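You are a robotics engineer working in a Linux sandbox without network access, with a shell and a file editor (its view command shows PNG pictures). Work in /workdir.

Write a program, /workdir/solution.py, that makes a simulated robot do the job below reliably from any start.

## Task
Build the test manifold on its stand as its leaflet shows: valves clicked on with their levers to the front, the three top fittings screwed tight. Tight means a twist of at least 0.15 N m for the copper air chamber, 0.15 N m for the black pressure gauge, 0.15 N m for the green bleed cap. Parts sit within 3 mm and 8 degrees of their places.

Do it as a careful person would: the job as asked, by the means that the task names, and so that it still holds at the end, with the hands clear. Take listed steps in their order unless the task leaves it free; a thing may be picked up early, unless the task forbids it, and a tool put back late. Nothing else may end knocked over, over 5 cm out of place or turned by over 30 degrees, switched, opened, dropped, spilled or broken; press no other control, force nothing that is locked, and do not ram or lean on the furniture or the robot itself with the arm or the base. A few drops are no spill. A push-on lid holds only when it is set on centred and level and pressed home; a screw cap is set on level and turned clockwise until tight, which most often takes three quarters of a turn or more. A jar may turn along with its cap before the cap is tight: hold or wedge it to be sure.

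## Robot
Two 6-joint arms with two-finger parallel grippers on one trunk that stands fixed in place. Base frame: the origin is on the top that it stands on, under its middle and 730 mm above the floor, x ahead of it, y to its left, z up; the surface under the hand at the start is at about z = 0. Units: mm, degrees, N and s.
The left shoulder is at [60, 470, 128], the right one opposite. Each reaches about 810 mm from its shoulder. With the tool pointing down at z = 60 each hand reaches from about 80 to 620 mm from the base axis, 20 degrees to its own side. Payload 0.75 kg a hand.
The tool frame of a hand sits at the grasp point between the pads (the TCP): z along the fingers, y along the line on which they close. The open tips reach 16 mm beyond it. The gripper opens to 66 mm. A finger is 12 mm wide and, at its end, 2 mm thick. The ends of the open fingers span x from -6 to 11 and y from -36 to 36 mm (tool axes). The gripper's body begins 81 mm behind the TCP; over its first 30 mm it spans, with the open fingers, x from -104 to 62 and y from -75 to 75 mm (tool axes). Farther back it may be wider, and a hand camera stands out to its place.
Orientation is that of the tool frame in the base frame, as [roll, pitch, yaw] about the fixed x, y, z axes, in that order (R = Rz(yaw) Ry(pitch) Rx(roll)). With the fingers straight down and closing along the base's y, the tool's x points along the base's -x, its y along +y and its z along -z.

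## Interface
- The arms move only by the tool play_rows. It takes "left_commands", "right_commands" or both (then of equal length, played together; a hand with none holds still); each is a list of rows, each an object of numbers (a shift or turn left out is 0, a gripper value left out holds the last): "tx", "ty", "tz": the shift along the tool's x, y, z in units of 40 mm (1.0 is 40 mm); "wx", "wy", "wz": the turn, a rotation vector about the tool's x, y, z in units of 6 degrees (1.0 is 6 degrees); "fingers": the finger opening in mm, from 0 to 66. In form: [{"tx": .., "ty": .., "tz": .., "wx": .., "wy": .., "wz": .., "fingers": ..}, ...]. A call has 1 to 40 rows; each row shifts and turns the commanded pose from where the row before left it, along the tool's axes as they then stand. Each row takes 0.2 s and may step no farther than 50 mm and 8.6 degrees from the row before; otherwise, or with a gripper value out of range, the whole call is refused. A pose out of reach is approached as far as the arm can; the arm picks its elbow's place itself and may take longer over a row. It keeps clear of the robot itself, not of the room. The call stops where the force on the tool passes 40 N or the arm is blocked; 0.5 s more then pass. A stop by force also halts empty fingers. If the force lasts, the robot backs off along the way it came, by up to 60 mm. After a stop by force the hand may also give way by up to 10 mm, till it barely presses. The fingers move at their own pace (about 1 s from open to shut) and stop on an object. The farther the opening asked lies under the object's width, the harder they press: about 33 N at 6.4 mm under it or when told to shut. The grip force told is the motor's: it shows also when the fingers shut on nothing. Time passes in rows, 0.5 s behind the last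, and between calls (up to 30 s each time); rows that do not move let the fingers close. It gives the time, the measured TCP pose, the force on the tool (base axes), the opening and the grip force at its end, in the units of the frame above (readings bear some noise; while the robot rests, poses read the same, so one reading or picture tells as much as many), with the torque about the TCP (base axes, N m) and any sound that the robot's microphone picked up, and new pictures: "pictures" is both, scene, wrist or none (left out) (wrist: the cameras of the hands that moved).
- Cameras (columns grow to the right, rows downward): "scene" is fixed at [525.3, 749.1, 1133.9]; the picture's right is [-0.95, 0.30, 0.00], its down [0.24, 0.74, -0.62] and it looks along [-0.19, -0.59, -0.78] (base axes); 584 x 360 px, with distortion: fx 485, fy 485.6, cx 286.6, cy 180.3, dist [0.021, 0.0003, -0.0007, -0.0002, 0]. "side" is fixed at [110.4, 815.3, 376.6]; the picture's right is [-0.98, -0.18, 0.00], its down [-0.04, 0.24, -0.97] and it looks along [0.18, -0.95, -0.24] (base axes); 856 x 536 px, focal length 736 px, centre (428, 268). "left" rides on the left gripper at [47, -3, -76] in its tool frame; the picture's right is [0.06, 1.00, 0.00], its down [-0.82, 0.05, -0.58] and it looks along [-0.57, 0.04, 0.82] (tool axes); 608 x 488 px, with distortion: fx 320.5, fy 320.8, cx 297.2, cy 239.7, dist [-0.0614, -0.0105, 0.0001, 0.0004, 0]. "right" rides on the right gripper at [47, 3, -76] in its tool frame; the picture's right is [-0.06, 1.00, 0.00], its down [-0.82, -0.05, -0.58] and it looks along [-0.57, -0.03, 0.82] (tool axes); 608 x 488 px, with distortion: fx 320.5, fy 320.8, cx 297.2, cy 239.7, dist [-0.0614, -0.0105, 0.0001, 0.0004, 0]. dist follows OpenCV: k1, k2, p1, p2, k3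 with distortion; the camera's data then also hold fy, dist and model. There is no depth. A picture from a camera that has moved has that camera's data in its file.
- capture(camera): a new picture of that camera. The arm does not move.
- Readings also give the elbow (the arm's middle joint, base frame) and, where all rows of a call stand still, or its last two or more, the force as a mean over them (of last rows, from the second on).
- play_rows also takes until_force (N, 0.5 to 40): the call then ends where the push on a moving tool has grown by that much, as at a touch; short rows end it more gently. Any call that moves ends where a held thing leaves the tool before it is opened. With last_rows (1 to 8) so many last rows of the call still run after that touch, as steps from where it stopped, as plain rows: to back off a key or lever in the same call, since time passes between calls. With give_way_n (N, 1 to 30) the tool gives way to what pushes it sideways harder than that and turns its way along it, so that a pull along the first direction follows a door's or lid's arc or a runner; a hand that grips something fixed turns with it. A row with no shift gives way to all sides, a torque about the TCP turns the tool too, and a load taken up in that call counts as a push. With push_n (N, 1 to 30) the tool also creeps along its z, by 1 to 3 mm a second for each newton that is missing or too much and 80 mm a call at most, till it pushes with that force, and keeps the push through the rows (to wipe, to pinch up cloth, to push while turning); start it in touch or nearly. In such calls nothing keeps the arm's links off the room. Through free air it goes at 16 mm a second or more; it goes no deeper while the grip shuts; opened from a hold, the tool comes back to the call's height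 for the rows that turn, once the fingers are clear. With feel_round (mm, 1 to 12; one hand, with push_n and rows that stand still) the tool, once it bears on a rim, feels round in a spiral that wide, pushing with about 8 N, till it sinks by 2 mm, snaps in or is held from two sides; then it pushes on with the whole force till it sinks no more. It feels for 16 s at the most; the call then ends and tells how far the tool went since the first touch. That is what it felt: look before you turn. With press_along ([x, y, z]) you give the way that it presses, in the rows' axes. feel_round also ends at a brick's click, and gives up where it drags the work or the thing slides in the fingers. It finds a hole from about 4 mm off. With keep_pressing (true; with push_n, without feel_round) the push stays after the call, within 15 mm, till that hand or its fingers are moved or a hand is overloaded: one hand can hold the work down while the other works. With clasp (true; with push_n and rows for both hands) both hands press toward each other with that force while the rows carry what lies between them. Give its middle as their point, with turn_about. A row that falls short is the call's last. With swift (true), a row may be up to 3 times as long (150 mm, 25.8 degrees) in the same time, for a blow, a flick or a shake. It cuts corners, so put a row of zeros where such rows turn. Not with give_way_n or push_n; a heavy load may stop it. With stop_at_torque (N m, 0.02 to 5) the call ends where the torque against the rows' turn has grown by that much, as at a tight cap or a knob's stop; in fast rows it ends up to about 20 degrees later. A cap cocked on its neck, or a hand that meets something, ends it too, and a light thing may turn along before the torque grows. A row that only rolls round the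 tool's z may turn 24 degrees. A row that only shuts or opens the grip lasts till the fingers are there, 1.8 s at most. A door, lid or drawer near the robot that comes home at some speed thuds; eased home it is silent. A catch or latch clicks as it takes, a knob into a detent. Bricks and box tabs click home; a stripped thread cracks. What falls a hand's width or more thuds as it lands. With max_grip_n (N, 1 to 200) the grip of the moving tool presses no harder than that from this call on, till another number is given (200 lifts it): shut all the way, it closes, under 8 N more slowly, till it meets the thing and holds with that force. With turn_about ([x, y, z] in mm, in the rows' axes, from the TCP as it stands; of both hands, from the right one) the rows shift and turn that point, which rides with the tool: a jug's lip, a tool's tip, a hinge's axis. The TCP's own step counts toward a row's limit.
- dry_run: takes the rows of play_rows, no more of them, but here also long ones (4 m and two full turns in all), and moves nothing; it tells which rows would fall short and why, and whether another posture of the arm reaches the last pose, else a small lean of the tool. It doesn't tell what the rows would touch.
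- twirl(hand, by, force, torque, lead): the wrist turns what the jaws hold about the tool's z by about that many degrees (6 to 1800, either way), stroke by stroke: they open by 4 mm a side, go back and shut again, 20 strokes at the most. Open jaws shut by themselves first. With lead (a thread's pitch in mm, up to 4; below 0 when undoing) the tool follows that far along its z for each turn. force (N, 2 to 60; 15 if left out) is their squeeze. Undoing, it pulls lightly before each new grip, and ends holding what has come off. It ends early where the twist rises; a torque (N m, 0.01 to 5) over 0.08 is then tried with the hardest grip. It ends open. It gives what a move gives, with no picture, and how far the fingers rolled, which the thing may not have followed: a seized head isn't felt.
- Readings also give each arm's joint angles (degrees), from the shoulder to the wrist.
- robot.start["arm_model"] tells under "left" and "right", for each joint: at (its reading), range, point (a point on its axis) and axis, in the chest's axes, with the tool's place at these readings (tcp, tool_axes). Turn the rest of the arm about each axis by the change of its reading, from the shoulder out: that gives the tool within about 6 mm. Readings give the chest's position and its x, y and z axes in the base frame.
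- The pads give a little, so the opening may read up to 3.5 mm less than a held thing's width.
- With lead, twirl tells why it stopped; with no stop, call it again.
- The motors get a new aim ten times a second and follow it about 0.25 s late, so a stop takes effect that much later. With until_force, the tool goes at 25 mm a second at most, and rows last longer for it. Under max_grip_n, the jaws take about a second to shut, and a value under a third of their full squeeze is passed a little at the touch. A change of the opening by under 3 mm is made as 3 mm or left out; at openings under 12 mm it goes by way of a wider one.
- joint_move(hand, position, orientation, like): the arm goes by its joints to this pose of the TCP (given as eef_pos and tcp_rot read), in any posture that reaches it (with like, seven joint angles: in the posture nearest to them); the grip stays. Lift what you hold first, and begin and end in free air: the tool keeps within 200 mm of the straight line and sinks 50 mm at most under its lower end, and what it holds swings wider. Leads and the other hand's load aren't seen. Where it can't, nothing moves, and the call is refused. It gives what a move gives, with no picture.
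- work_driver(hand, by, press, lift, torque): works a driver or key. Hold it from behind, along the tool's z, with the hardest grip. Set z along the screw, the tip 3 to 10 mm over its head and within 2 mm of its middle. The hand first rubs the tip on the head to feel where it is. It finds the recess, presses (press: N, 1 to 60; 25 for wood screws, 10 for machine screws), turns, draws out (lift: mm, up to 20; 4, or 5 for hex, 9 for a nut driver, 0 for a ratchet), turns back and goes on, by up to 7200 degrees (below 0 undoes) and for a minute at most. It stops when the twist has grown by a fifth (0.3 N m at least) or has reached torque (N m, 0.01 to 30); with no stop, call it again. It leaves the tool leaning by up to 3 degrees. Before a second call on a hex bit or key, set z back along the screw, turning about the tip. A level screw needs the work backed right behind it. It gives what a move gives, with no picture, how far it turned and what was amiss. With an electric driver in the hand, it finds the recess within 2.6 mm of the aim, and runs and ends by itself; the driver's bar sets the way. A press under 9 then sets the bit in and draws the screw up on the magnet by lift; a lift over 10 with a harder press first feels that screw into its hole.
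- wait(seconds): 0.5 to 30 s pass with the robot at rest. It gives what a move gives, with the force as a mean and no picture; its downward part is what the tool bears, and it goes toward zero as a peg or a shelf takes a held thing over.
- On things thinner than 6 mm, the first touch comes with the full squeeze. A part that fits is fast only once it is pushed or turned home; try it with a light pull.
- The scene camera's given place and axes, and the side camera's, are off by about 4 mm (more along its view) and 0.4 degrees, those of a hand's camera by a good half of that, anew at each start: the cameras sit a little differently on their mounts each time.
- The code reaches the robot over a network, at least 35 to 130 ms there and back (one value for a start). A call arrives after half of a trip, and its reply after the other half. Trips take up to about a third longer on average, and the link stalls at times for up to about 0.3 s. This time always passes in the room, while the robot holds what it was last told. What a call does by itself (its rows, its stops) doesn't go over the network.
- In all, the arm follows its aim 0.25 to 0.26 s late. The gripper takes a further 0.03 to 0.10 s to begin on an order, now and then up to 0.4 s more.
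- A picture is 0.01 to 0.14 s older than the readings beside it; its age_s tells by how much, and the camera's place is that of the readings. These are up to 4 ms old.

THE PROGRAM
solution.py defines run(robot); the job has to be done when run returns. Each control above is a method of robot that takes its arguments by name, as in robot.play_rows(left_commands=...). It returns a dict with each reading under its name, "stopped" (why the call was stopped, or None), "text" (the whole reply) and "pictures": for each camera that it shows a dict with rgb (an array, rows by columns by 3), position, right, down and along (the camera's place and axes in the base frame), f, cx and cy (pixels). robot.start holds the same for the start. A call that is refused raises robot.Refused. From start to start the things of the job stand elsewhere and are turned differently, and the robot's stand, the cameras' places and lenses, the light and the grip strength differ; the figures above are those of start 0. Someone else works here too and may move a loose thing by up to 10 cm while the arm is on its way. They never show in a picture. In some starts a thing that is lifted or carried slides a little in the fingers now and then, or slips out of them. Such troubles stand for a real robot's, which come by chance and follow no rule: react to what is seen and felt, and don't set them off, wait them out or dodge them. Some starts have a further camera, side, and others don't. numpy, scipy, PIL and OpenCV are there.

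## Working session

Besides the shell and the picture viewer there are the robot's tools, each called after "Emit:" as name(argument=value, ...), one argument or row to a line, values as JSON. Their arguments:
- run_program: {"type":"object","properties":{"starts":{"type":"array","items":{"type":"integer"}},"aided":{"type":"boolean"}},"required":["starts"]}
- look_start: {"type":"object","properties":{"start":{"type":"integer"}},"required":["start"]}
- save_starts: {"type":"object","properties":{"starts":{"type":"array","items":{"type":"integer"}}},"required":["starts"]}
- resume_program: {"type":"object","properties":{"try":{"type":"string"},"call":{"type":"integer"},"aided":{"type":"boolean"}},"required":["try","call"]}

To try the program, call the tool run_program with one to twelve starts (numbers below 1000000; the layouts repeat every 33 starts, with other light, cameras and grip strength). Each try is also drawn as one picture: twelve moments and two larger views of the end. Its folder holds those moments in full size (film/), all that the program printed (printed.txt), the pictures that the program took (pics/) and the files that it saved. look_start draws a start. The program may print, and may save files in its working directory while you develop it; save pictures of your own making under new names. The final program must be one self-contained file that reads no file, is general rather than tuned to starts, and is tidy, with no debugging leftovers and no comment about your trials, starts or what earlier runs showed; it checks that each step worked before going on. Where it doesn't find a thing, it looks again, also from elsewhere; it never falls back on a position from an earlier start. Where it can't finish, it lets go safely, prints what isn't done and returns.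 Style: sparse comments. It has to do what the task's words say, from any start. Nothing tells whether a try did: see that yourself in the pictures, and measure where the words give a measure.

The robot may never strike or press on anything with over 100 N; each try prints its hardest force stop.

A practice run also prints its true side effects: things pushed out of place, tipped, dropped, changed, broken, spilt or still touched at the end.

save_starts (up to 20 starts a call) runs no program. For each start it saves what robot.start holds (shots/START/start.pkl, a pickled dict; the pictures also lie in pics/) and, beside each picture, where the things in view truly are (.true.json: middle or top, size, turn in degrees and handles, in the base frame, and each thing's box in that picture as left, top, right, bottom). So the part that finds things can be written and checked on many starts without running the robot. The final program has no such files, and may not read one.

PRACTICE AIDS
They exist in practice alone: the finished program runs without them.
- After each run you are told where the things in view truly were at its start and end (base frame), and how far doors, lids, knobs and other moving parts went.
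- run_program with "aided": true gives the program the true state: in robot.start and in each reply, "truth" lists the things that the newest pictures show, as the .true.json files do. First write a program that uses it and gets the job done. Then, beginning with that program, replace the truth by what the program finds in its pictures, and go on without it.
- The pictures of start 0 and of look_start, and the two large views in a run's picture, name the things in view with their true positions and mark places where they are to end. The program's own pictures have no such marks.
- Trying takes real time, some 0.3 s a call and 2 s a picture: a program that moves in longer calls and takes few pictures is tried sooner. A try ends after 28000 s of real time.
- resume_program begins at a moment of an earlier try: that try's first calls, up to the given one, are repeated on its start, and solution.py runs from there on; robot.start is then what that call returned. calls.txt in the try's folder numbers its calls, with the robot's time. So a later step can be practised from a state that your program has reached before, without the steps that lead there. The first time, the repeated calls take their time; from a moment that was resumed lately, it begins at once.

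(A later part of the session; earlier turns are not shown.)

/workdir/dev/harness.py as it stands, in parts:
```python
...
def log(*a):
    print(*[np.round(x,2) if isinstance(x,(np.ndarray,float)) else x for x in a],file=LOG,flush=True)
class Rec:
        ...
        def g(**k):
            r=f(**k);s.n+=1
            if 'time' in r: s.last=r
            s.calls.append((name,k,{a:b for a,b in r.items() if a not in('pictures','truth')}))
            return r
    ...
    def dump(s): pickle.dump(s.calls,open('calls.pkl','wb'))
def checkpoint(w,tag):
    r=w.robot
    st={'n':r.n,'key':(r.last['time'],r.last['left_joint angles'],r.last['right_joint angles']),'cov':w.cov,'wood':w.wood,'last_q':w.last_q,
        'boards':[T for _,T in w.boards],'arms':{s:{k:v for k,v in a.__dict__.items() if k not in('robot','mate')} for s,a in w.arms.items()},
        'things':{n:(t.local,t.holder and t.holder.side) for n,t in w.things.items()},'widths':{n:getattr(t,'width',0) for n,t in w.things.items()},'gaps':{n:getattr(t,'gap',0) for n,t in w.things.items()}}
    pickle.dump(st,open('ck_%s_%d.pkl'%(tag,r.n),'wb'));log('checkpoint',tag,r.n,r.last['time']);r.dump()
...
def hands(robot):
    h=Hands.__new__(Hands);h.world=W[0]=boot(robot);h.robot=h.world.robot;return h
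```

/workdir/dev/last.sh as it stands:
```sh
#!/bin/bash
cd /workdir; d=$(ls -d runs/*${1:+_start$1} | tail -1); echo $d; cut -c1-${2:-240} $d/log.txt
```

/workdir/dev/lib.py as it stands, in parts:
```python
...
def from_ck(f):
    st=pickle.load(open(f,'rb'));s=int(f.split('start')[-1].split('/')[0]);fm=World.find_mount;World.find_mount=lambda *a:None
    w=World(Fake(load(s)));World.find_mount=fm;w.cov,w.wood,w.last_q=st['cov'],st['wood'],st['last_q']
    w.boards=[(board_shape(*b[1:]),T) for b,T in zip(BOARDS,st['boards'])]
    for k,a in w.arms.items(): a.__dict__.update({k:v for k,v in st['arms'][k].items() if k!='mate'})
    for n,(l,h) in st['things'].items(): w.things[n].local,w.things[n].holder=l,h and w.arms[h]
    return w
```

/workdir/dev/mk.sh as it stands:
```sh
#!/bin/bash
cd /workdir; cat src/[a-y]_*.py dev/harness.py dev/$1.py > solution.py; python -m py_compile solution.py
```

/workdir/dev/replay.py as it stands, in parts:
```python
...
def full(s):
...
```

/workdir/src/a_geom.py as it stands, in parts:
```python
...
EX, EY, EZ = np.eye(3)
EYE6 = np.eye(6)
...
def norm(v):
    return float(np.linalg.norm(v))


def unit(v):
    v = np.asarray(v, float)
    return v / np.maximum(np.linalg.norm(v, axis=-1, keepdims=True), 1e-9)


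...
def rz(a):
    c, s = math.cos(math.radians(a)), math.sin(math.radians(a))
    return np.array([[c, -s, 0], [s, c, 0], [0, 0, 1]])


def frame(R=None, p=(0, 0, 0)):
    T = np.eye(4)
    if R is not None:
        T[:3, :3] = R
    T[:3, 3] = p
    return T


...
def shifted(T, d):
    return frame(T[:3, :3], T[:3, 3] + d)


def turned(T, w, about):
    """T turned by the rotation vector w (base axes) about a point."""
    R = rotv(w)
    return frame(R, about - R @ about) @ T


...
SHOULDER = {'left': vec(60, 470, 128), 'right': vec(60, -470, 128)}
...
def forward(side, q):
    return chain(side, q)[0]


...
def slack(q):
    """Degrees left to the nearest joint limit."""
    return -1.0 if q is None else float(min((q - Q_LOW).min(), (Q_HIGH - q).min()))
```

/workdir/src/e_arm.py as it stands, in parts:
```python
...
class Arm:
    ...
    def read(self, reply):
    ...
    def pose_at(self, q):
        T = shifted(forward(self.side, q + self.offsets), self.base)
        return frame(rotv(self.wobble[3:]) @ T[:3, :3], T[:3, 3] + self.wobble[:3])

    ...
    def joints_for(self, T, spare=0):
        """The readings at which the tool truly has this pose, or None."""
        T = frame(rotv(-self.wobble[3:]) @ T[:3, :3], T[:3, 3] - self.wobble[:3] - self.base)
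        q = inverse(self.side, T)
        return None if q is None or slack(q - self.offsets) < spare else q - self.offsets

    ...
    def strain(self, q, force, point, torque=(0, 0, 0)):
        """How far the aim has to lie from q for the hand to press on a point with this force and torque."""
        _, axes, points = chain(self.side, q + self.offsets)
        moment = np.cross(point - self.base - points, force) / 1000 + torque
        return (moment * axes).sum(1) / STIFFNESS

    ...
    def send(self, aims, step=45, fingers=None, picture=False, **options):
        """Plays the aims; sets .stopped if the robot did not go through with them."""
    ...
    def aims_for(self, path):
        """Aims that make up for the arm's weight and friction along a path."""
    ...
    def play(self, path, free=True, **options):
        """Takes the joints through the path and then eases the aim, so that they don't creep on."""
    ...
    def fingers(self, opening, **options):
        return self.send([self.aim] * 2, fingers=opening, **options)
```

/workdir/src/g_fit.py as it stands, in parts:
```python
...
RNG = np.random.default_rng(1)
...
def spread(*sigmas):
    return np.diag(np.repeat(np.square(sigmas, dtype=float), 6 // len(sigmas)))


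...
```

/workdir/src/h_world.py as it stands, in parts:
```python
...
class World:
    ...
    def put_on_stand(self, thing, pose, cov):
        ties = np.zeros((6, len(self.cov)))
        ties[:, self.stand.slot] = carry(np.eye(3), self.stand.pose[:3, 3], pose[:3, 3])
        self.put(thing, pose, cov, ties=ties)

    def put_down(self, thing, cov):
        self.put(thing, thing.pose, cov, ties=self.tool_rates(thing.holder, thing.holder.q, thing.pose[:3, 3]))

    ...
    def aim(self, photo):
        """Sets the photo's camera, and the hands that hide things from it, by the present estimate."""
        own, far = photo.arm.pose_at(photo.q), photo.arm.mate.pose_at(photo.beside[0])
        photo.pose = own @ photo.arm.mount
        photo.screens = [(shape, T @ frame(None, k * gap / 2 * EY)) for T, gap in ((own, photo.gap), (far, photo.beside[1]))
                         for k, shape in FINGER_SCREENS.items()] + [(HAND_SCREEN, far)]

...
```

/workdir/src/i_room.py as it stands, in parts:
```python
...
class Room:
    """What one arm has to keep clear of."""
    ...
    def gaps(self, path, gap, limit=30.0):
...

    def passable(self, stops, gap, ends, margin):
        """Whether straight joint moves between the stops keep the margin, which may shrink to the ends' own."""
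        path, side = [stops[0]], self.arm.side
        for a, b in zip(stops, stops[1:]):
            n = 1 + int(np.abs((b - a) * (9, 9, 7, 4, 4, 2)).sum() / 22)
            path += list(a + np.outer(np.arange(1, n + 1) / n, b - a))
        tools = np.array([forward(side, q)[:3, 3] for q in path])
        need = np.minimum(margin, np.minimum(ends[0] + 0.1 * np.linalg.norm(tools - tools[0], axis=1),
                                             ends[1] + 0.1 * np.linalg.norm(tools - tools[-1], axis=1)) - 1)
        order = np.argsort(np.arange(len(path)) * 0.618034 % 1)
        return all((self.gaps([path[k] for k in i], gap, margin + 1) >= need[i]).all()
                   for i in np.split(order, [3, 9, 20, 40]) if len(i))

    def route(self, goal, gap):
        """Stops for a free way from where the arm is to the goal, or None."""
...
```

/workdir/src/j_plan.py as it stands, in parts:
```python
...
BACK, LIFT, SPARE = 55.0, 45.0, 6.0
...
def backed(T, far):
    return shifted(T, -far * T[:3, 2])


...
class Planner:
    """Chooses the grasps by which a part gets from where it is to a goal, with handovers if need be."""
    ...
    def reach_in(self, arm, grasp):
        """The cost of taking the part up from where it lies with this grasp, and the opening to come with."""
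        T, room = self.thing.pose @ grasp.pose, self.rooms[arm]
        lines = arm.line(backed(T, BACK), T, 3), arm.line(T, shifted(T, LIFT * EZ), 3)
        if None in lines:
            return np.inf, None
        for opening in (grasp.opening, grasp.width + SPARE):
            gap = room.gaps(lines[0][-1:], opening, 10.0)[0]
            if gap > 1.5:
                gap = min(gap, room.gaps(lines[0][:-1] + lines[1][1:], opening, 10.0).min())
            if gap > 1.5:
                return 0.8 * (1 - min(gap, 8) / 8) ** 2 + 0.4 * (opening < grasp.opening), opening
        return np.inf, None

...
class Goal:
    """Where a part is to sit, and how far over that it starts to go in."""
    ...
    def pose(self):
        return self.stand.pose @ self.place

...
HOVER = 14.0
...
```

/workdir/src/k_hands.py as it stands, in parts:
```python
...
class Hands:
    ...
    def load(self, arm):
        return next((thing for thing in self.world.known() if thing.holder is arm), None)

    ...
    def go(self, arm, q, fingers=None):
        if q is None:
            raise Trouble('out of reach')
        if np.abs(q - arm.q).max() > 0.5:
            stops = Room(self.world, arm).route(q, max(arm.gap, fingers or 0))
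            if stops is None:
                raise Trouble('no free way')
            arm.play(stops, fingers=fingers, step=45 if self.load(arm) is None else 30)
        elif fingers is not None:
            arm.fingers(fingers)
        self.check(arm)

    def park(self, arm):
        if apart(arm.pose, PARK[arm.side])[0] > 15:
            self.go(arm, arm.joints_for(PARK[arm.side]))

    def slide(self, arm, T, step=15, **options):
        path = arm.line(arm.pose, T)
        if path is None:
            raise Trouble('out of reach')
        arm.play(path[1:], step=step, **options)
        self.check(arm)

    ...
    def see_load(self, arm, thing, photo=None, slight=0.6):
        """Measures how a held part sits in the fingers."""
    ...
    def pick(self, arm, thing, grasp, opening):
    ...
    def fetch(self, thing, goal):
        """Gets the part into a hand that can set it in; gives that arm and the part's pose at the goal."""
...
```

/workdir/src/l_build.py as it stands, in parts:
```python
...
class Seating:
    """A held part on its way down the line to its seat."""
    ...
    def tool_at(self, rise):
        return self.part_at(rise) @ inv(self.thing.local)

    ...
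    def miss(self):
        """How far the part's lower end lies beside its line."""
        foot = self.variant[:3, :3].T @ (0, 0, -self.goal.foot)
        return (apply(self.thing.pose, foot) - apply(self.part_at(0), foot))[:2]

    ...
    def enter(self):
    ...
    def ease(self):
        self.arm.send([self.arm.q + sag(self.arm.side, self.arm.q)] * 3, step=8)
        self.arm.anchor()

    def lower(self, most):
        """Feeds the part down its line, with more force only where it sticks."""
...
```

```bash
cd /workdir; dev/last.sh 4 170
```

```text
runs/022_start4
restored (np.float64(1.1000000000000587), '/workdir/runs/017_start4/ck_pip_279.pkl')
===== sleeve 1
  pick sleeve 1 1.76 right (16.8, 15, -90, 0)
  photo 1 pick sleeve 1 1.00/60/0.7
  grip sleeve 1 33.6 29.4 1.2
  grip sleeve 1 33.6 29.4 1.4
  photo 2 load sleeve 1 1.00/92/0.8
  onward 1.67 (16.8, -15, 135, 0) [-7.47 -0.09 17.63] [ 1.   -0.01  0.  ]
  photo 3 load sleeve 1 0.96/96/0.3
  photo 4 load sleeve 1 0.61/73/0.7
  photo 5 load sleeve 1 0.56/88/0.6
  grip sleeve 1 33.6 26.5 0.8
  grip sleeve 1 33.6 25.4 5.6
  photo 6 load sleeve 1 0.55/67/0.9
  photo 7 load sleeve 1 0.47/67/3.0
  onward 0.51 None [  3.51  -0.2  -22.54] [-0.7  -0.03  0.72]
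checkpoint hover 309 600.9
  photo 8 load sleeve 1 0.61/77/2.0
  peck [0 0] [ 0.6  -0.26] [ 1.06 -3.05] 0.56 [ 1.8 -3.5  3.4]
  peck [0 0] [ 0.6  -0.26] [ 1.03 -3.01] 0.5 [ 0.  -1.3  2.4]
  peck [0 0] [-0.33  0.74] [ 0.15 -1.87] -0.63 [ 0.2 -1.5  1.7]
  peck [0 0] [-0.33  0.74] [ 0.94 -1.65] -0.8 [-0.4  1.   3.7]
  peck [1.4 0. ] [ 0.96 -0.23] [ 0.24 -0.24] -1.1 [ 2.  -3.6  2.5]
  peck [1.4 0. ] [ 0.96 -0.23] [-0.58  0.79] -5.36 [-1.   0.4 -0.6]
  push 0 64.97 [-1.   -0.75] [-0.   -0.01] [ 1.94 -3.28  1.21]
  push 0 58.51 [ 0.23 -0.22] [ 0. -0.] [ 1.9  -2.61  1.12]
  push 0 51.5 [0.37 0.32] [ 0. -0.] [ 1.16 -2.63  1.06]
  push 0 49.5 [-0.01 -0.03] [ 0. -0.] [-0.29 -0.17  1.2 ]
  push 0 48.31 [ 0.32 -0.32] [ 0. -0.] [ 0.23 -0.39  1.63]
  push 4 35.2 [-1.56  1.68] [-0.01  0.02] [ 0.76 -1.06  1.83]
  push 4 20.25 [-1.74  1.78] [-0.01  0.02] [ 0.47 -0.83  1.64]
  push 4 4.62 [-0.03  3.19] [-0.01  0.02] [ 0.44 -0.95  1.42]
  push 4 -1.35 [-0.39  1.3 ] [-0.01  0.01] [-0.06  0.08  4.55]
  push 4 -3.36 [0.44 0.63] [0. 0.] [ 0.4  -0.94  5.64]
  push 4 -3.73 [0.61 0.58] [0. 0.] [ 0.66 -0.02  5.17]
  push 8 -11.49 [-1.35  3.06] [-0.01  0.01] [ 0.01 -0.11  5.29]
eased -11.14 [-2.25  3.13]
  photo 9 load sleeve 1 0.22/69/1.1 sleeve 1 0.49/86/2.4
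seen 1.81 [-3.88  4.19] [6.44 0.4  7.31] [0.68 0.01 0.74]
  photo 10 done stand 0.80/79/0.9 sleeve 1 0.95/67/2.9
final [ -0.83  81.14 127.72] [ 0.01 -0.02 -1.  ] [-0.57  0.82 -0.02]
checkpoint sle 350 666.3
===== sleeve 2
  pick sleeve 2 0.0 right (16.8, -15, 180, 0)
  photo 11 pick sleeve 2 0.92/57/0.8
  grip sleeve 2 33.6 30.5 0.8
  grip sleeve 2 33.6 27.0 3.8
  photo 12 load sleeve 2 0.57/75/2.3
  onward 0.0 None [ -0.02  -0.37 -25.87] [0.06 0.01 1.  ]
checkpoint hover 362 692.4
  photo 13 load stand 0.67/143/0.8 pipe 3 0.18/4/0.1 sleeve 2 0.53/76/0.7
  peck [0 0] [-0.2   0.18] [1.95 1.68] -2.47 [1.5 2.  0.8]
  peck [0 0] [-0.2   0.18] [-0.11  0.45] -5.33 [-0.3  0.  -0.2]
  push 0 64.67 [0.53 0.5 ] [0.01 0.  ] [1.22 0.54 1.3 ]
  push 0 56.48 [0.33 0.32] [0. 0.] [ 0.49 -0.17  0.93]
  push 0 47.09 [-0.08  0.16] [-0.  0.] [0.49 0.5  1.53]
  push 0 36.99 [0.39 0.19] [-0. -0.] [0.32 0.52 1.17]
  push 0 25.7 [-0.79 -0.4 ] [-0.  0.] [1.3  0.72 1.47]
  push 0 13.89 [-0.15  0.17] [-0. -0.] [0.33 0.37 1.4 ]
  push 0 1.89 [0.32 0.32] [-0. -0.] [0.46 0.05 1.18]
  push 0 -0.07 [ 1.04 -0.54] [ 0. -0.] [0.6  0.43 1.06]
  push 0 -1.78 [ 0.49 -0.25] [ 0. -0.] [0.63 0.95 1.36]
  push 0 -2.68 [ 0.38 -0.45] [ 0. -0.] [1.29 0.68 1.56]
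  push 4 -3.7 [0.6  0.11] [0. 0.] [1.87 0.79 6.81]
  push 8 -5.72 [0.49 0.28] [0. 0.] [2.48 1.06 7.9 ]
eased -5.53 [0.12 0.33]
  photo 14 load sleeve 2 0.22/90/0.5 sleeve 2 0.50/76/1.7
seen 4.0 [-1.33 -2.36] [ 2.02 -0.03 17.07] [-0.07 -0.02  1.  ]
  photo 15 done stand 0.71/155/0.5 sleeve 2 0.74/46/1.4
final [ -0.98 -81.43 129.85] [ 0.02  0.01 -1.  ] [-0.81 -0.58 -0.02]
checkpoint sle 385 727.2
===== header
  pick header 0.0 right (12.8, 0, -90, 0, 0)
  photo 16 pick header 0.72/130/1.0
  grip header 25.6 26.7 33.3
  grip header 25.6 26.7 32.9
  photo 17 load header 0.75/128/2.0
  onward 0.03 None [ 3.18 -0.19  8.85] [ 0.08 -0.   -1.  ]
checkpoint hover 395 749.6
  photo 18 load header 0.76/124/1.3
  peck [0 0] [0.58 0.3 ] [-0.53  2.19] 1.14 [ 0.1 -0.9 -2.5]
  peck [0 0] [0.58 0.3 ] [-0.71  1.84] 1.01 [-2.1 -1.5 -0.6]
  peck [0 0] [0.3  0.15] [-0.46 -0.25] -3.5 [-0.2  0.4 -4.2]
  push 0 5.68 [ 0.58 -0.18] [-0.  0.] [ 1.8   1.98 -3.07]
  push 0 3.48 [ 0.47 -0.08] [-0.  0.] [ 0.92  0.9  -3.15]
  push 0 2.58 [ 0.36 -0.18] [-0.  0.] [ 1.38  1.   -1.22]
  push 4 1.18 [-0.13 -0.49] [-0.  0.] [ 0.92  0.7  -0.78]
  push 8 1.08 [-0.03 -0.49] [-0.  0.] [ 0.73 -0.26  6.87]
  push 12 1.06 [ 0.11 -1.73] [0.01 0.  ] [-0.1  -1.13  8.38]
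  push 16 0.97 [ 0.38 -1.62] [0. 0.] [-0.53 -1.34 14.53]
eased 1.17 [ 0.28 -1.92]
  photo 19 load header 0.69/122/1.1
seen 1.58 [-0.   -3.71] [4.02 0.57 8.6 ] [-0.11 -0.02 -0.99]
  photo 20 done header 0.76/133/1.0
final [  0.22  -1.65 194.79] [0.01 0.02 1.  ] [ 0.    1.   -0.02]
checkpoint hea 420 787.7
```

```bash
cd /workdir; cat > dev/exp_screw.py <<'E'
def run(robot):
    h=hands(robot);w=h.world;T=w.things
    w.put_on_stand(T['header'],w.stand.pose@frame(rz(90),(0,0,192)),spread(0.7,0.7,0.2,0.5,0.5,0.1))
    t=T['cap'];g=Goal(t,w.stand,frame(None,(0,-80,226.3)),11.7,[T['header']]);g.lean=12
    try:
      if t.holder is None:
        a,v=h.fetch(t,g);h.park(a.mate);S=Seating(h,a,t,g,v)
        h.go(a,a.joints_for(S.tool_at(g.entry+HOVER+10)))
        if not S.enter(): return
        S.lower(4);S.ease();h.see_load(a,t,slight=2);log('seen',S.rise,S.miss(),t.local[:3,3],t.local[:3,2],a.q)
        checkpoint(w,'on')
      a=t.holder;S=Seating(h,a,t,g,np.eye(4));c=t.pose[:3,3].copy();T0=a.pose
      def turn(a0,a1,force,**o):
          path=[a.joints_for(shifted(turned(T0,(0,0,-x),c),(0,0,a.pose[2,3]-T0[2,3]-0.3*force))) for x in np.linspace(a0,a1,2+int(abs(a1-a0)/8))[1:]]
          aims=[m+a.strain(q,-force*EZ,c) for m,q in zip(a.aims_for(path),path)]
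          a.send(aims+[aims[-1]],**o)
      a0=0
      for s in range(5):
        for k in range(4):
          turn(a0,a0+25,3);a0+=25
          log(s,a0,'rise',S.rise,S.miss(),'tq',a.torque,'f',a.force,'lag',a.aim[5]-a.q[5],a.gap,a.q[5])
        a.fingers(t.width+10);turn(a0,a0-100,0);a0-=100
        log('back',S.rise);checkpoint(w,'s%d'%s)
        a.fingers(0)
      a.fingers(t.width+14);w.put_down(t,spread(1.5,3));h.slide(a,backed(a.pose,50),10)
    finally: w.robot.dump()
E
dev/mk.sh exp_screw
```

```text
(no output)
```

Emit:
resume_program(
  try="022_start4",
  call=420,
)

```text
start 4: the program crashed; ended at 788 s after 0 calls; force stops 0; side effects: none; picture: runs/023_start4/film.png
truly, at the start (base frame, mm): copper pipe middle [487.0, 110.0, 62.0], turned -86.0 degrees; copper pipe middle [431.0, 105.0, 62.0], turned -86.0 degrees; copper pipe middle [376.0, 101.0, 62.0], turned -86.0 degrees; foam pipe sleeve middle [176.0, -192.0, 27.0], turned -20.0 degrees; foam pipe sleeve middle [450.0, -142.0, 16.0], turned -94.0 degrees; brass header middle [408.0, -454.0, 44.0], turned -178.0 degrees; red shut-off valve middle [402.0, 21.0, 47.0], turned -86.0 degrees; yellow shut-off valve middle [207.0, 29.0, 19.0], turned 137.0 degrees; blue shut-off valve middle [477.0, 27.0, 47.0], turned -86.0 degrees; copper air chamber middle [265.0, -261.0, 14.0], turned -19.0 degrees; black pressure gauge middle [242.0, -198.0, 19.0], turned -123.0 degrees; green bleed cap middle [439.0, -210.0, 14.0], turned 101.0 degrees; pipe peg board middle [376.0, 61.0, 15.0], turned -86.0 degrees; fittings peg board middle [348.0, -445.0, 11.0], turned -82.0 degrees; blue touch-up pot middle [355.0, 275.0, 24.0], turned -90.0 degrees; owners label middle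 [470.0, 285.0, 75.0], turned -90.0 degrees
truly, at the end (base frame, mm): copper pipe middle [360.0, -270.0, 130.0], turned 80.0 degrees; copper pipe middle [360.0, -190.0, 130.0], turned 91.0 degrees; copper pipe middle [360.0, -110.0, 130.0], turned -79.0 degrees; foam pipe sleeve middle [360.0, -270.0, 127.0], turned -43.0 degrees; foam pipe sleeve middle [360.0, -110.0, 127.0], turned -38.0 degrees; brass header middle [360.0, -190.0, 192.0], turned -90.0 degrees; red shut-off valve middle [354.0, -110.0, 65.0], turned -91.0 degrees; yellow shut-off valve middle [354.0, -190.0, 65.0], turned -90.0 degrees; blue shut-off valve middle [353.0, -270.0, 65.0], turned -88.0 degrees; copper air chamber middle [265.0, -261.0, 14.0], turned -19.0 degrees; black pressure gauge middle [242.0, -198.0, 19.0], turned -123.0 degrees; green bleed cap middle [439.0, -210.0, 14.0], turned 101.0 degrees; yellow knob box middle [260.0, 365.0, 18.0], turned -87.0 degrees; red key box middle [260.0, 275.0, 15.0], turned -87.0 degrees; green touch-up pot middle [355.0, 365.0, 24.0], turned -90.0 degrees; blue touch-up pot middle [355.0, 275.0, 24.0], turned -90.0 degrees
Traceback (most recent call last):
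  File "solution.py", line 1887, in run
    a,v=h.fetch(t,g);h.park(a.mate);S=Seating(h,a,t,g,v)
        ~~~~~~~^^^^^
  File "solution.py", line 1702, in fetch
    self.pick(arm, thing, grasp, opening)
    ~~~~~~~~~^^^^^^^^^^^^^^^^^^^^^^^^^^^^
  File "solution.py", line 1655, in pick
    self.go(arm, arm.joints_for(backed(thing.pose @ grasp.pose, BACK)), opening)
    ~~~~~~~^^^^^^^^^^^^^^^^^^^^^^^^^^^^^^^^^^^^^^^^^^^^^^^^^^^^^^^^^^^^^^^^^^^^^
  File "solution.py", line 1592, in go
    raise Trouble('no free way')
<run_path>.Trouble: no free way
```

```bash
cd /workdir; dev/last.sh 4 170
```

```text
runs/023_start4
restored (np.float64(1.000000000000016), '/workdir/runs/022_start4/ck_hea_420.pkl')
  pick cap 0.13 right (15.1, 10, 0, 0)
```

```bash
cd /workdir/dev; export OMP_NUM_THREADS=1 OPENBLAS_NUM_THREADS=1; cat > t3.py <<'E'
from lib import *
import time
w=from_ck('/workdir/runs/022_start4/ck_hea_420.pkl');T=w.things
w.put_on_stand(T['header'],w.stand.pose@frame(rz(90),(0,0,192)),spread(0.7,0.7,0.2,0.5,0.5,0.1))
t=T['cap'];g=Goal(t,w.stand,frame(None,(0,-80,226.3)),11.7,[T['header']]);g.lean=12
c,a,gr,o=Planner(w,t,g).pick();print(c,a.side,gr.key,o)
q=a.joints_for(backed(t.pose@gr.pose,BACK));R=Room(w,a);print(a.q,q,R.gaps([a.q,q],66),a.pose[:3,3],(t.pose@gr.pose).round(2))
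for k in range(3):
    t0=time.time();print(R.route(q,max(a.gap,o)),time.time()-t0)
for dz in range(0,300,30):
    qq=a.joints_for(shifted(backed(t.pose@gr.pose,BACK),dz*EZ));print(dz,qq is not None and R.gaps([qq],o))
E
python t3.py
```

```text
0.13228507203595571 right (15.1, 10, 0, 0) 42.2
[ 40.7    6.72  75.7    5.48  92.87 -51.38] [33.2  22.61 85.89  3.61 69.94 -1.43] [30.    4.93] [ 359.98 -194.95  258.12] [[  -0.85   -0.52    0.    439.44]
 [  -0.52    0.85    0.01 -212.99]
 [  -0.      0.01   -1.     30.51]
 [   0.      0.      0.      1.  ]]
None 0.5181009769439697
[array([ 40.7 , -20.73,  75.7 ,   5.48,  92.87, -51.38]), array([ -7.95,   8.5 ,  57.81,   3.72, 112.43, -42.27]), array([33.2 , 22.61, 85.89,  3.61, 69.94, -1.43])] 0.4226868152618408
[array([ 40.7 ,   1.77,  75.7 ,   5.48,  92.87, -51.38]), array([ 26.32,  10.85,  68.58,   4.53,  95.02, -36.91]), array([ 10.55,  25.63,  62.41,   3.67,  90.55, -23.95]), array([33.2 , 22.61, 85.89,  3.61, 69.94, -1.43])] 0.49602794647216797
0 [4.93]
30 [0.79]
60 [9.24]
90 [24.95]
120 [30.]
150 [30.]
180 [30.]
210 [30.]
240 [30.]
270 False
```

```bash
cd /workdir; python - <<'E'
p='src/i_room.py';s=open(p).read()
i=s.index("    def passable(self")
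s=s[:i]+'''    def passable(self, a, b, gap, ends, margin):
        """Whether a straight joint move keeps the margin, which may shrink to that of the way's two ends."""
        n = 1 + int(np.abs((b - a) * (9, 9, 7, 4, 4, 2)).sum() / 22)
        path = a + np.outer(np.arange(1, n + 1) / n, b - a)
        tools = np.array([forward(self.arm.side, q)[:3, 3] for q in path])
        need = np.min([np.full(n, margin)] + [own + 0.1 * np.linalg.norm(tools - at, axis=1) for at, own in ends], 0) - 1
        order = np.argsort(np.arange(n) * 0.618034 % 1)
        return all((self.gaps(path[i], gap, margin + 1) >= need[i]).all() for i in np.split(order, [3, 9, 20, 40]) if len(i))

    def lifted(self, q, far):
        """A posture near q, most often higher and nearer to the shoulder."""
        arm = self.arm
        T = arm.pose_at(q)
        way = RNG.normal(0, 0.5, 3) + 0.8 * EZ - 0.3 * T[:3, 2] + 0.3 * unit(SHOULDER[arm.side] - T[:3, 3])
        found = arm.joints_for(shifted(T, way * RNG.uniform(0.3, 1) * far), 2)
        return found if found is not None and np.abs(found - q).max() < 70 else q - RNG.uniform(0, far / 8) * EYE6[1]

    def route(self, goal, gap):
        """Stops for a free way from where the arm is to the goal, or None."""
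        start = self.arm.q
        ends = [(forward(self.arm.side, q)[:3, 3], own) for q, own in zip((start, goal), self.gaps([start, goal], gap))]
        for margin, tries in ((22, 70), (12, 120), (7, 200)):
            def free(a, b):
                return self.passable(a, b, gap, ends, margin)

            if free(start, goal):
                return [goal]
            trees = [[start]], [[goal]]
            for k in range(tries):
                own, other = trees[k % 2], trees[1 - k % 2]
                stem = own[RNG.integers(len(own)) if k % 4 > 1 else 0]
                q = self.lifted(stem[-1], min(70 + 4 * k, RNG.uniform(80, 260)))
                if slack(q) > 0 and free(stem[-1], q):
                    own.append(stem + [q])
                    for limb in other[:1] + sorted(other[1:], key=lambda limb: limb[-1][1])[:3]:
                        if free(q, limb[-1]):
                            stops = (own[-1] + limb[::-1])[::1 - 2 * (k % 2)]
                            for j in range(len(stops) - 2, 0, -1):
                                if free(stops[j - 1], stops[j + 1]):
                                    del stops[j]
                            return stops[1:]
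        return None
'''
open(p,'w').write(s)
p='src/k_hands.py';s=open(p).read()
s=s.replace("arm.play(stops, fingers=fingers,","arm.play([stop for stop in stops for _ in range(3)][:-2], fingers=fingers,")
open(p,'w').write(s)
p='src/j_plan.py';s=open(p).read()
s=s.replace("""            if gap > 1.5:
                return 0.8 * (1 - min(gap, 8) / 8) ** 2 + 0.4 * (opening < grasp.opening), opening
""","""            if gap > 1.5:
                above = [q for q in (arm.joints_for(shifted(backed(T, BACK), z * EZ)) for z in (0, 40, 80)) if q is not None]
                cost = 0.8 * (1 - min(gap, 8) / 8) ** 2 + 0.6 * (1 - max(0, room.gaps(above, opening).min()) / 30) ** 2
                return cost + 0.4 * (opening < grasp.opening), opening
""")
open(p,'w').write(s)
E
cd dev; export OMP_NUM_THREADS=1 OPENBLAS_NUM_THREADS=1; python t3.py | cut -c1-200; cd ..; dev/mk.sh exp_screw
```

```text
0.7322850720359557 right (15.1, 10, 0, 0) 42.2
[ 40.7    6.72  75.7    5.48  92.87 -51.38] [33.2  22.61 85.89  3.61 69.94 -1.43] [30.    4.93] [ 359.98 -194.95  258.12] [[  -0.85   -0.52    0.    439.44]
 [  -0.52    0.85    0.01 -212.99]
 [  -0.      0.01   -1.     30.51]
 [   0.      0.      0.      1.  ]]
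[array([ 45.8 ,   7.4 ,  46.26,   5.52, 121.42, -45.21]), array([32.22, 27.31, 70.65,  3.6 , 80.49, -2.35]), array([33.2 , 22.61, 85.89,  3.61, 69.94, -1.43])] 0.5111680030822754
[array([ 41.21,  -3.06,  68.46,   5.48,  98.94, -50.64]), array([25.14, 24.19, 76.82,  3.63, 77.48, -9.45]), array([33.2 , 22.61, 85.89,  3.61, 69.94, -1.43])] 0.07065653800964355
[array([ 45.98,   6.31,  59.55,   5.28, 109.24, -45.56]), array([ 30.79,  38.93,  30.52,   3.63, 109.  ,  -3.59]), array([33.2 , 22.61, 85.89,  3.61, 69.94, -1.43])] 0.11326026916503906
0 [4.93]
30 [0.79]
60 [9.24]
90 [24.95]
120 [30.]
150 [30.]
180 [30.]
210 [30.]
240 [30.]
270 False
```

Emit:
resume_program(
  try="022_start4",
  call=420,
)

```text
start 4: the program ran to its end; ended at 895 s after 58 calls; force stops 2, the hardest at 48 N; side effects: none; picture: runs/024_start4/film.png
truly, at the start (base frame, mm): copper pipe middle [487.0, 110.0, 62.0], turned -86.0 degrees; copper pipe middle [431.0, 105.0, 62.0], turned -86.0 degrees; copper pipe middle [376.0, 101.0, 62.0], turned -86.0 degrees; foam pipe sleeve middle [176.0, -192.0, 27.0], turned -20.0 degrees; foam pipe sleeve middle [450.0, -142.0, 16.0], turned -94.0 degrees; brass header middle [408.0, -454.0, 44.0], turned -178.0 degrees; red shut-off valve middle [402.0, 21.0, 47.0], turned -86.0 degrees; yellow shut-off valve middle [207.0, 29.0, 19.0], turned 137.0 degrees; blue shut-off valve middle [477.0, 27.0, 47.0], turned -86.0 degrees; copper air chamber middle [265.0, -261.0, 14.0], turned -19.0 degrees; black pressure gauge middle [242.0, -198.0, 19.0], turned -123.0 degrees; green bleed cap middle [439.0, -210.0, 14.0], turned 101.0 degrees; pipe peg board middle [376.0, 61.0, 15.0], turned -86.0 degrees; fittings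 peg board middle [348.0, -445.0, 11.0], turned -82.0 degrees; blue touch-up pot middle [355.0, 275.0, 24.0], turned -90.0 degrees; owners label middle [470.0, 285.0, 75.0], turned -90.0 degrees
truly, at the end (base frame, mm): copper pipe middle [360.0, -270.0, 130.0], turned 80.0 degrees; copper pipe middle [360.0, -190.0, 130.0], turned 91.0 degrees; copper pipe middle [360.0, -110.0, 130.0], turned -81.0 degrees; foam pipe sleeve middle [360.0, -270.0, 127.0], turned -43.0 degrees; foam pipe sleeve middle [360.0, -110.0, 127.0], turned -37.0 degrees; brass header middle [360.0, -190.0, 192.0], turned -90.0 degrees; red shut-off valve middle [354.0, -110.0, 65.0], turned -91.0 degrees; yellow shut-off valve middle [354.0, -190.0, 65.0], turned -90.0 degrees; blue shut-off valve middle [354.0, -270.0, 65.0], turned -88.0 degrees; copper air chamber middle [265.0, -261.0, 14.0], turned -19.0 degrees; black pressure gauge middle [242.0, -198.0, 19.0], turned -123.0 degrees; green bleed cap middle [360.0, -270.0, 229.0], turned -55.0 degrees; yellow knob box middle [260.0, 365.0, 18.0], turned -87.0 degrees; red key box middle [260.0, 275.0, 15.0], turned -87.0 degrees; green touch-up pot middle [355.0, 365.0, 24.0], turned -90.0 degrees; blue touch-up pot middle [355.0, 275.0, 24.0], turned -90.0 degrees
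```

```bash
cd /workdir; dev/last.sh 4 170
```

```text
runs/024_start4
restored (np.float64(1.9000000000000279), '/workdir/runs/022_start4/ck_hea_420.pkl')
  pick cap 0.73 right (15.1, 10, 0, 0)
  photo 1 pick cap 1.00/64/0.6
  grip cap 30.2 28.6 33.0
  grip cap 30.2 28.6 33.4
  photo 2 load cap 0.82/31/0.5
  onward 0.0 None [ 1.88  0.05 18.62] [ 0.01 -0.   -1.  ]
  photo 3 load stand 0.77/202/1.8 header 0.87/65/1.0 cap 1.00/25/0.5
  peck [0 0] [-0.19 -0.06] [2.35 0.59] -3.43 [1.5 1.  0.3]
  push 0 3.64 [1.36 0.48] [-0.01 -0.01] [1.78 0.9  5.68]
  push 0 3.64 [1.25 0.38] [-0.01 -0.01] [1.83 0.83 6.89]
  push 4 3.45 [ 0.34 -0.26] [-0.01 -0.  ] [0.5  0.64 6.61]
  photo 4 load cap 0.93/29/0.4
seen 3.85 [1.41 0.3 ] [ 2.1   0.11 18.13] [ 0.02 -0.   -1.  ] [32.61 -0.85 87.02  3.   91.88 15.22]
checkpoint on 441 828.8
0 25 rise 3.71 [ 1.23 -0.28] tq [0.12 0.03 0.08] f [-0.2  0.1  4.9] lag 0.37 28.6 40.17
0 50 rise 3.56 [ 1.47 -0.25] tq [0.22 0.03 0.07] f [-0.5 -1.   4.1] lag 0.37 28.6 65.2
0 75 rise 3.5 [ 1.67 -0.44] tq [0.08 0.04 0.08] f [-1.1 -1.5  5.4] lag 0.29 28.6 90.3
0 100 rise 3.22 [ 0.87 -0.43] tq [ 0.14 -0.07  0.08] f [-2.1 -2.3  5.6] lag 0.76 28.6 114.82
back 1.12
checkpoint s0 447 840.2
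1 25 rise 1.12 [2.05 0.27] tq [0.08 0.17 0.07] f [-2.2 -0.8  4.2] lag 0.38 28.4 40.16
1 50 rise 1.07 [1.55 0.09] tq [-0.05  0.09  0.07] f [1.8 2.4 3.2] lag 0.33 28.4 65.25
1 75 rise 1.03 [0.88 0.28] tq [ 0.   -0.03  0.06] f [-0.8  0.3  0. ] lag 0.29 28.4 90.31
1 100 rise 0.71 [ 0.76 -0.18] tq [ 0.07 -0.05  0.1 ] f [-1.8 -0.1  3. ] lag 0.07 28.4 115.52
back -1.07
checkpoint s1 454 852.6
2 25 rise -1.61 [1.33 0.22] tq [0.3  0.11 0.05] f [-2.5 -1.8  6.6] lag 0.37 28.4 40.18
2 50 rise -1.65 [ 1.57 -0.04] tq [0.   0.06 0.09] f [0.8 0.6 5.4] lag 0.74 28.4 64.84
2 75 rise -1.87 [ 1.36 -0.03] tq [ 0.18 -0.04  0.06] f [-1.5 -1.5  5.3] lag 0.3 28.4 90.3
2 100 rise -1.9 [ 1.03 -0.32] tq [-0.02  0.01  0.06] f [-1.9 -0.5  4.1] lag 0.45 28.4 115.15
back -3.38
checkpoint s2 461 865.3
3 25 rise -4.59 [ 1.78 -0.01] tq [0.1  0.09 0.08] f [-2.2 -2.1  9.4] lag 0.57 28.4 39.98
3 50 rise -4.62 [ 2.08 -0.05] tq [-0.05  0.11  0.09] f [-1.6 -0.6  7. ] lag 0.21 28.4 65.39
3 75 rise -4.66 [ 0.67 -0.61] tq [ 0.12 -0.07  0.03] f [-1.3 -0.7  2.7] lag 0.14 28.4 90.47
3 100 rise -4.87 [ 0.88 -0.03] tq [-0.05  0.07  0.07] f [ 0.  -1.   5.3] lag 0.11 28.4 115.49
back -6.17
checkpoint s3 468 877.8
4 25 rise -6.39 [ 1.88 -0.11] tq [-0.02  0.03  0.08] f [0.7 0.2 3.5] lag 0.52 28.4 40.04
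4 50 rise -6.62 [ 1.69 -0.42] tq [0.04 0.07 0.07] f [-0.7 -0.9  2.6] lag 0.37 28.4 65.23
4 75 rise -6.78 [ 2.41 -0.35] tq [0.   0.11 0.11] f [-1.8 -1.8  5.2] lag 0.59 28.4 90.03
4 100 rise -6.89 [ 1.98 -0.18] tq [-0.06  0.09  0.08] f [ 0.  -0.9  2.3] lag 0.38 28.4 115.23
back -7.65
checkpoint s4 475 890.2
```

```bash
cd /workdir; python - <<'E'
import pickle
C=pickle.load(open('runs/024_start4/calls.pkl','rb'))
for i,(n,k,r) in enumerate(C):
    x=[l for l in r['text'].split('\n') if not l.startswith(('left_','right_','time','chest')) and 'picture' not in l.lower()]
    if x or r['stopped']: print(i,r['time'],r['stopped'],r['right_eef_pos'],r['right_ft_force'],x)
E
head -30 runs/024_start4/calls.txt | cut -c1-150; cat runs/024_start4/printed.txt | head
```

```text
0 794.6 None [438.2, -208.7, 88.7] [-0.1, 0.3, -0.4] ["right joints allow a turn about the tool's z of: [170.0, -170.0]", 'stops so far: 2, the hardest at 48 N']
1 795.5 None [438.3, -208.6, 88.8] [-1.1, -0.4, -0.2] ["right joints allow a turn about the tool's z of: [170.0, -170.0]", 'stops so far: 2, the hardest at 48 N']
2 797.7 None [440.9, -205.5, 63.1] [-0.7, 0.1, -0.4] ["right joints allow a turn about the tool's z of: [170.0, -170.0]", 'stops so far: 2, the hardest at 48 N']
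3 799.1 None [437.6, -207.9, 60.2] [2.2, 0.3, -0.3] ["right joints allow a turn about the tool's z of: [170.0, -170.0]", 'stops so far: 2, the hardest at 48 N']
4 800.9 None [439.9, -207.4, 63.1] [2.6, 1.5, 0.0] ["right joints allow a turn about the tool's z of: [170.0, -170.0]", 'stops so far: 2, the hardest at 48 N']
5 803.3 None [438.7, -208.5, 34.0] [0.4, 0.1, 0.1] ["right joints allow a turn about the tool's z of: [170.0, -170.0]", 'stops so far: 2, the hardest at 48 N']
6 804.8 None [439.5, -208.0, 32.3] [1.0, -0.5, 0.3] ["right joints allow a turn about the tool's z of: [170.0, -170.0]", 'stops so far: 2, the hardest at 48 N']
7 806.1 None [439.4, -207.7, 32.4] [0.0, 0.2, -1.7] ["right joints allow a turn about the tool's z of: [170.0, -170.0]", 'stops so far: 2, the hardest at 48 N']
8 807.4 None [439.4, -207.8, 32.4] [-0.3, 0.8, -0.3] ["right joints allow a turn about the tool's z of: [170.0, -170.0]", 'stops so far: 2, the hardest at 48 N']
9 810.2 None [438.8, -208.1, 76.2] [0.8, -0.1, -0.2] ["right joints allow a turn about the tool's z of: [170.0, -170.0]", 'stops so far: 2, the hardest at 48 N']
10 811.0 None [438.0, -208.9, 76.2] [-1.1, -1.0, -1.9] ["right joints allow a turn about the tool's z of: [170.0, -170.0]", 'stops so far: 2, the hardest at 48 N']
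11 815.9 None [358.2, -265.2, 283.0] [1.7, 0.8, 0.2] ["right joints allow a turn about the tool's z of: [160.0, -190.0]", 'stops so far: 2, the hardest at 48 N']
12 817.5 None [356.8, -267.9, 271.9] [-0.7, -0.5, -1.3] ["right joints allow a turn about the tool's z of: [160.0, -190.0]", 'stops so far: 2, the hardest at 48 N']
13 818.3 None [356.8, -267.9, 272.0] [-1.5, -1.0, -1.7] ["right joints allow a turn about the tool's z of: [160.0, -190.0]", 'stops so far: 2, the hardest at 48 N']
14 820.8 None [357.6, -266.7, 259.4] [-1.2, 0.2, -1.0] ["right joints allow a turn about the tool's z of: [160.0, -190.0]", 'stops so far: 2, the hardest at 48 N']
15 822.7 None [359.8, -266.1, 254.1] [1.5, 1.0, 0.3] ["right joints allow a turn about the tool's z of: [160.0, -190.0]", 'stops so far: 2, the hardest at 48 N']
16 824.1 None [358.8, -266.3, 249.5] [1.7, 0.8, 6.2] ["right joints allow a turn about the tool's z of: [160.0, -190.0]", 'stops so far: 2, the hardest at 48 N']
17 825.3 None [358.7, -266.4, 249.5] [1.6, 1.4, 6.2] ["right joints allow a turn about the tool's z of: [160.0, -190.0]", 'stops so far: 2, the hardest at 48 N']
18 826.5 None [357.9, -267.0, 249.3] [0.4, 0.5, 6.4] ["right joints allow a turn about the tool's z of: [160.0, -190.0]", 'stops so far: 2, the hardest at 48 N']
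19 828.0 None [358.6, -266.6, 249.5] [-1.3, -0.5, 1.9] ["right joints allow a turn about the tool's z of: [160.0, -190.0]", 'stops so far: 2, the hardest at 48 N']
20 828.8 None [358.6, -266.6, 249.5] [-0.3, 0.7, 1.0] ["right joints allow a turn about the tool's z of: [160.0, -190.0]", 'stops so far: 2, the hardest at 48 N']
21 830.6 None [358.3, -267.8, 249.3] [-0.2, 0.1, 4.9] ["right joints allow a turn about the tool's z of: [130.0, -210.0]", 'stops so far: 2, the hardest at 48 N']
22 832.2 None [358.3, -268.3, 249.1] [-0.5, -1.0, 4.1] ["right joints allow a turn about the tool's z of: [110.0, -240.0]", 'stops so far: 2, the hardest at 48 N']
23 833.8 None [358.0, -268.8, 249.0] [-1.1, -1.5, 5.4] ["right joints allow a turn about the tool's z of: [80.0, -260.0]", 'stops so far: 2, the hardest at 48 N']
24 835.4 None [356.8, -268.8, 248.7] [-2.1, -2.3, 5.6] ["right joints allow a turn about the tool's z of: [60.0, -290.0]", 'stops so far: 2, the hardest at 48 N']
25 836.6 None [358.1, -268.1, 246.7] [-0.3, 0.5, 0.7] ["right joints allow a turn about the tool's z of: [60.0, -290.0]", 'stops so far: 2, the hardest at 48 N']
26 840.2 None [357.2, -266.5, 246.8] [2.7, 1.9, 0.8] ["right joints allow a turn about the tool's z of: [160.0, -190.0]", 'stops so far: 2, the hardest at 48 N']
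27 841.4 None [357.3, -266.9, 246.8] [2.1, 1.7, 1.5] ["right joints allow a turn about the tool's z of: [160.0, -190.0]", 'stops so far: 2, the hardest at 48 N']
28 843.0 None [359.2, -267.2, 246.7] [-2.2, -0.8, 4.2] ["right joints allow a turn about the tool's z of: [130.0, -210.0]", 'stops so far: 2, the hardest at 48 N']
29 844.6 None [358.4, -267.9, 246.6] [1.8, 2.4, 3.2] ["right joints allow a turn about the tool's z of: [110.0, -240.0]", 'stops so far: 2, the hardest at 48 N']
30 846.2 None [357.2, -268.0, 246.5] [-0.8, 0.3, 0.0] ["right joints allow a turn about the tool's z of: [80.0, -260.0]", 'stops so far: 2, the hardest at 48 N']
31 847.8 None [356.6, -268.6, 246.2] [-1.8, -0.1, 3.0] ["right joints allow a turn about the tool's z of: [60.0, -290.0]", 'stops so far: 2, the hardest at 48 N']
32 849.0 None [357.5, -269.1, 244.7] [-2.0, -0.7, -1.4] ["right joints allow a turn about the tool's z of: [60.0, -290.0]", 'stops so far: 2, the hardest at 48 N']
33 852.6 None [357.8, -266.1, 244.6] [2.8, 2.3, 1.2] ["right joints allow a turn about the tool's z of: [160.0, -190.0]", 'stops so far: 2, the hardest at 48 N']
34 854.0 None [358.0, -266.8, 244.6] [2.6, 0.3, 0.6] ["right joints allow a turn about the tool's z of: [160.0, -190.0]", 'stops so far: 2, the hardest at 48 N']
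35 855.7 None [358.6, -267.3, 244.0] [-2.5, -1.8, 6.6] ["right joints allow a turn about the tool's z of: [130.0, -210.0]", 'stops so far: 2, the hardest at 48 N']
36 857.3 None [358.4, -268.1, 243.9] [0.8, 0.6, 5.4] ["right joints allow a turn about the tool's z of: [110.0, -240.0]", 'stops so far: 2, the hardest at 48 N']
37 858.9 None [357.7, -268.3, 243.6] [-1.5, -1.5, 5.3] ["right joints allow a turn about the tool's z of: [80.0, -260.0]", 'stops so far: 2, the hardest at 48 N']
38 860.5 None [356.8, -268.8, 243.6] [-1.9, -0.5, 4.1] ["right joints allow a turn about the tool's z of: [60.0, -290.0]", 'stops so far: 2, the hardest at 48 N']
39 861.7 None [356.7, -268.8, 241.8] [0.2, 0.2, 0.3] ["right joints allow a turn about the tool's z of: [60.0, -290.0]", 'stops so far: 2, the hardest at 48 N']
40 865.3 None [358.2, -266.5, 242.3] [1.7, 2.1, 1.9] ["right joints allow a turn about the tool's z of: [160.0, -190.0]", 'stops so far: 2, the hardest at 48 N']
41 866.7 None [358.2, -267.0, 241.7] [2.0, 1.9, 1.1] ["right joints allow a turn about the tool's z of: [160.0, -190.0]", 'stops so far: 2, the hardest at 48 N']
42 868.4 None [358.9, -267.5, 241.0] [-2.2, -2.1, 9.4] ["right joints allow a turn about the tool's z of: [130.0, -210.0]", 'stops so far: 2, the hardest at 48 N']
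43 870.0 None [358.9, -268.0, 240.9] [-1.6, -0.6, 7.0] ["right joints allow a turn about the tool's z of: [110.0, -240.0]", 'stops so far: 2, the hardest at 48 N']
44 871.6 None [357.1, -268.8, 240.8] [-1.3, -0.7, 2.7] ["right joints allow a turn about the tool's z of: [80.0, -260.0]", 'stops so far: 2, the hardest at 48 N']
45 873.2 None [356.6, -268.4, 240.6] [0.0, -1.0, 5.3] ["right joints allow a turn about the tool's z of: [60.0, -290.0]", 'stops so far: 2, the hardest at 48 N']
46 874.4 None [357.5, -268.0, 239.5] [0.0, -0.5, 1.7] ["right joints allow a turn about the tool's z of: [60.0, -290.0]", 'stops so far: 2, the hardest at 48 N']
47 877.8 None [358.8, -265.8, 239.5] [2.7, 2.6, 1.9] ["right joints allow a turn about the tool's z of: [160.0, -190.0]", 'stops so far: 2, the hardest at 48 N']
48 879.0 None [358.7, -266.3, 239.5] [1.6, 1.8, 1.6] ["right joints allow a turn about the tool's z of: [160.0, -190.0]", 'stops so far: 2, the hardest at 48 N']
49 880.6 None [359.0, -267.6, 239.2] [0.7, 0.2, 3.5] ["right joints allow a turn about the tool's z of: [130.0, -210.0]", 'stops so far: 2, the hardest at 48 N']
50 882.2 None [358.5, -268.4, 238.9] [-0.7, -0.9, 2.6] ["right joints allow a turn about the tool's z of: [110.0, -240.0]", 'stops so far: 2, the hardest at 48 N']
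51 883.8 None [358.8, -268.6, 238.7] [-1.8, -1.8, 5.2] ["right joints allow a turn about the tool's z of: [80.0, -260.0]", 'stops so far: 2, the hardest at 48 N']
52 885.4 None [357.7, -268.6, 238.6] [0.0, -0.9, 2.3] ["right joints allow a turn about the tool's z of: [60.0, -290.0]", 'stops so far: 2, the hardest at 48 N']
53 886.6 None [357.2, -268.2, 238.1] [-0.6, -0.5, 0.0] ["right joints allow a turn about the tool's z of: [60.0, -290.0]", 'stops so far: 2, the hardest at 48 N']
54 890.2 None [357.6, -265.5, 238.0] [0.4, 1.2, 1.2] ["right joints allow a turn about the tool's z of: [160.0, -190.0]", 'stops so far: 2, the hardest at 48 N']
55 891.4 None [357.9, -266.1, 237.9] [1.3, 0.6, 0.1] ["right joints allow a turn about the tool's z of: [160.0, -190.0]", 'stops so far: 2, the hardest at 48 N']
56 892.6 None [358.0, -266.3, 237.9] [0.1, 1.1, 0.5] ["right joints allow a turn about the tool's z of: [160.0, -190.0]", 'stops so far: 2, the hardest at 48 N']
57 895.4 None [357.8, -266.1, 285.4] [-1.3, -0.6, -0.9] ["right joints allow a turn about the tool's z of: [160.0, -190.0]", 'stops so far: 2, the hardest at 48 N']
1 1.9 s joint_move
2 3.4 s play_rows
3 6.1 s play_rows
4 9.4 s play_rows
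5 12.7 s play_rows
6 14.6 s play_rows
7 17.1 s play_rows
8 19.6 s play_rows
9 21.3 s play_rows
10 23.4 s play_rows
11 25.3 s play_rows
12 26.2 s joint_move
13 29.0 s play_rows
14 32.5 s play_rows
15 34.1 s play_rows
16 37.3 s play_rows
17 39.9 s play_rows
18 41.9 s play_rows
19 44.6 s play_rows
20 47.1 s play_rows
21 51.3 s play_rows
22 54.9 s play_rows
23 55.8 s play_rows
24 57.7 s play_rows
25 59.1 s play_rows
26 60.7 s play_rows
27 63.2 s play_rows
28 64.8 s play_rows
29 66.2 s play_rows
30 67.4 s play_rows
```

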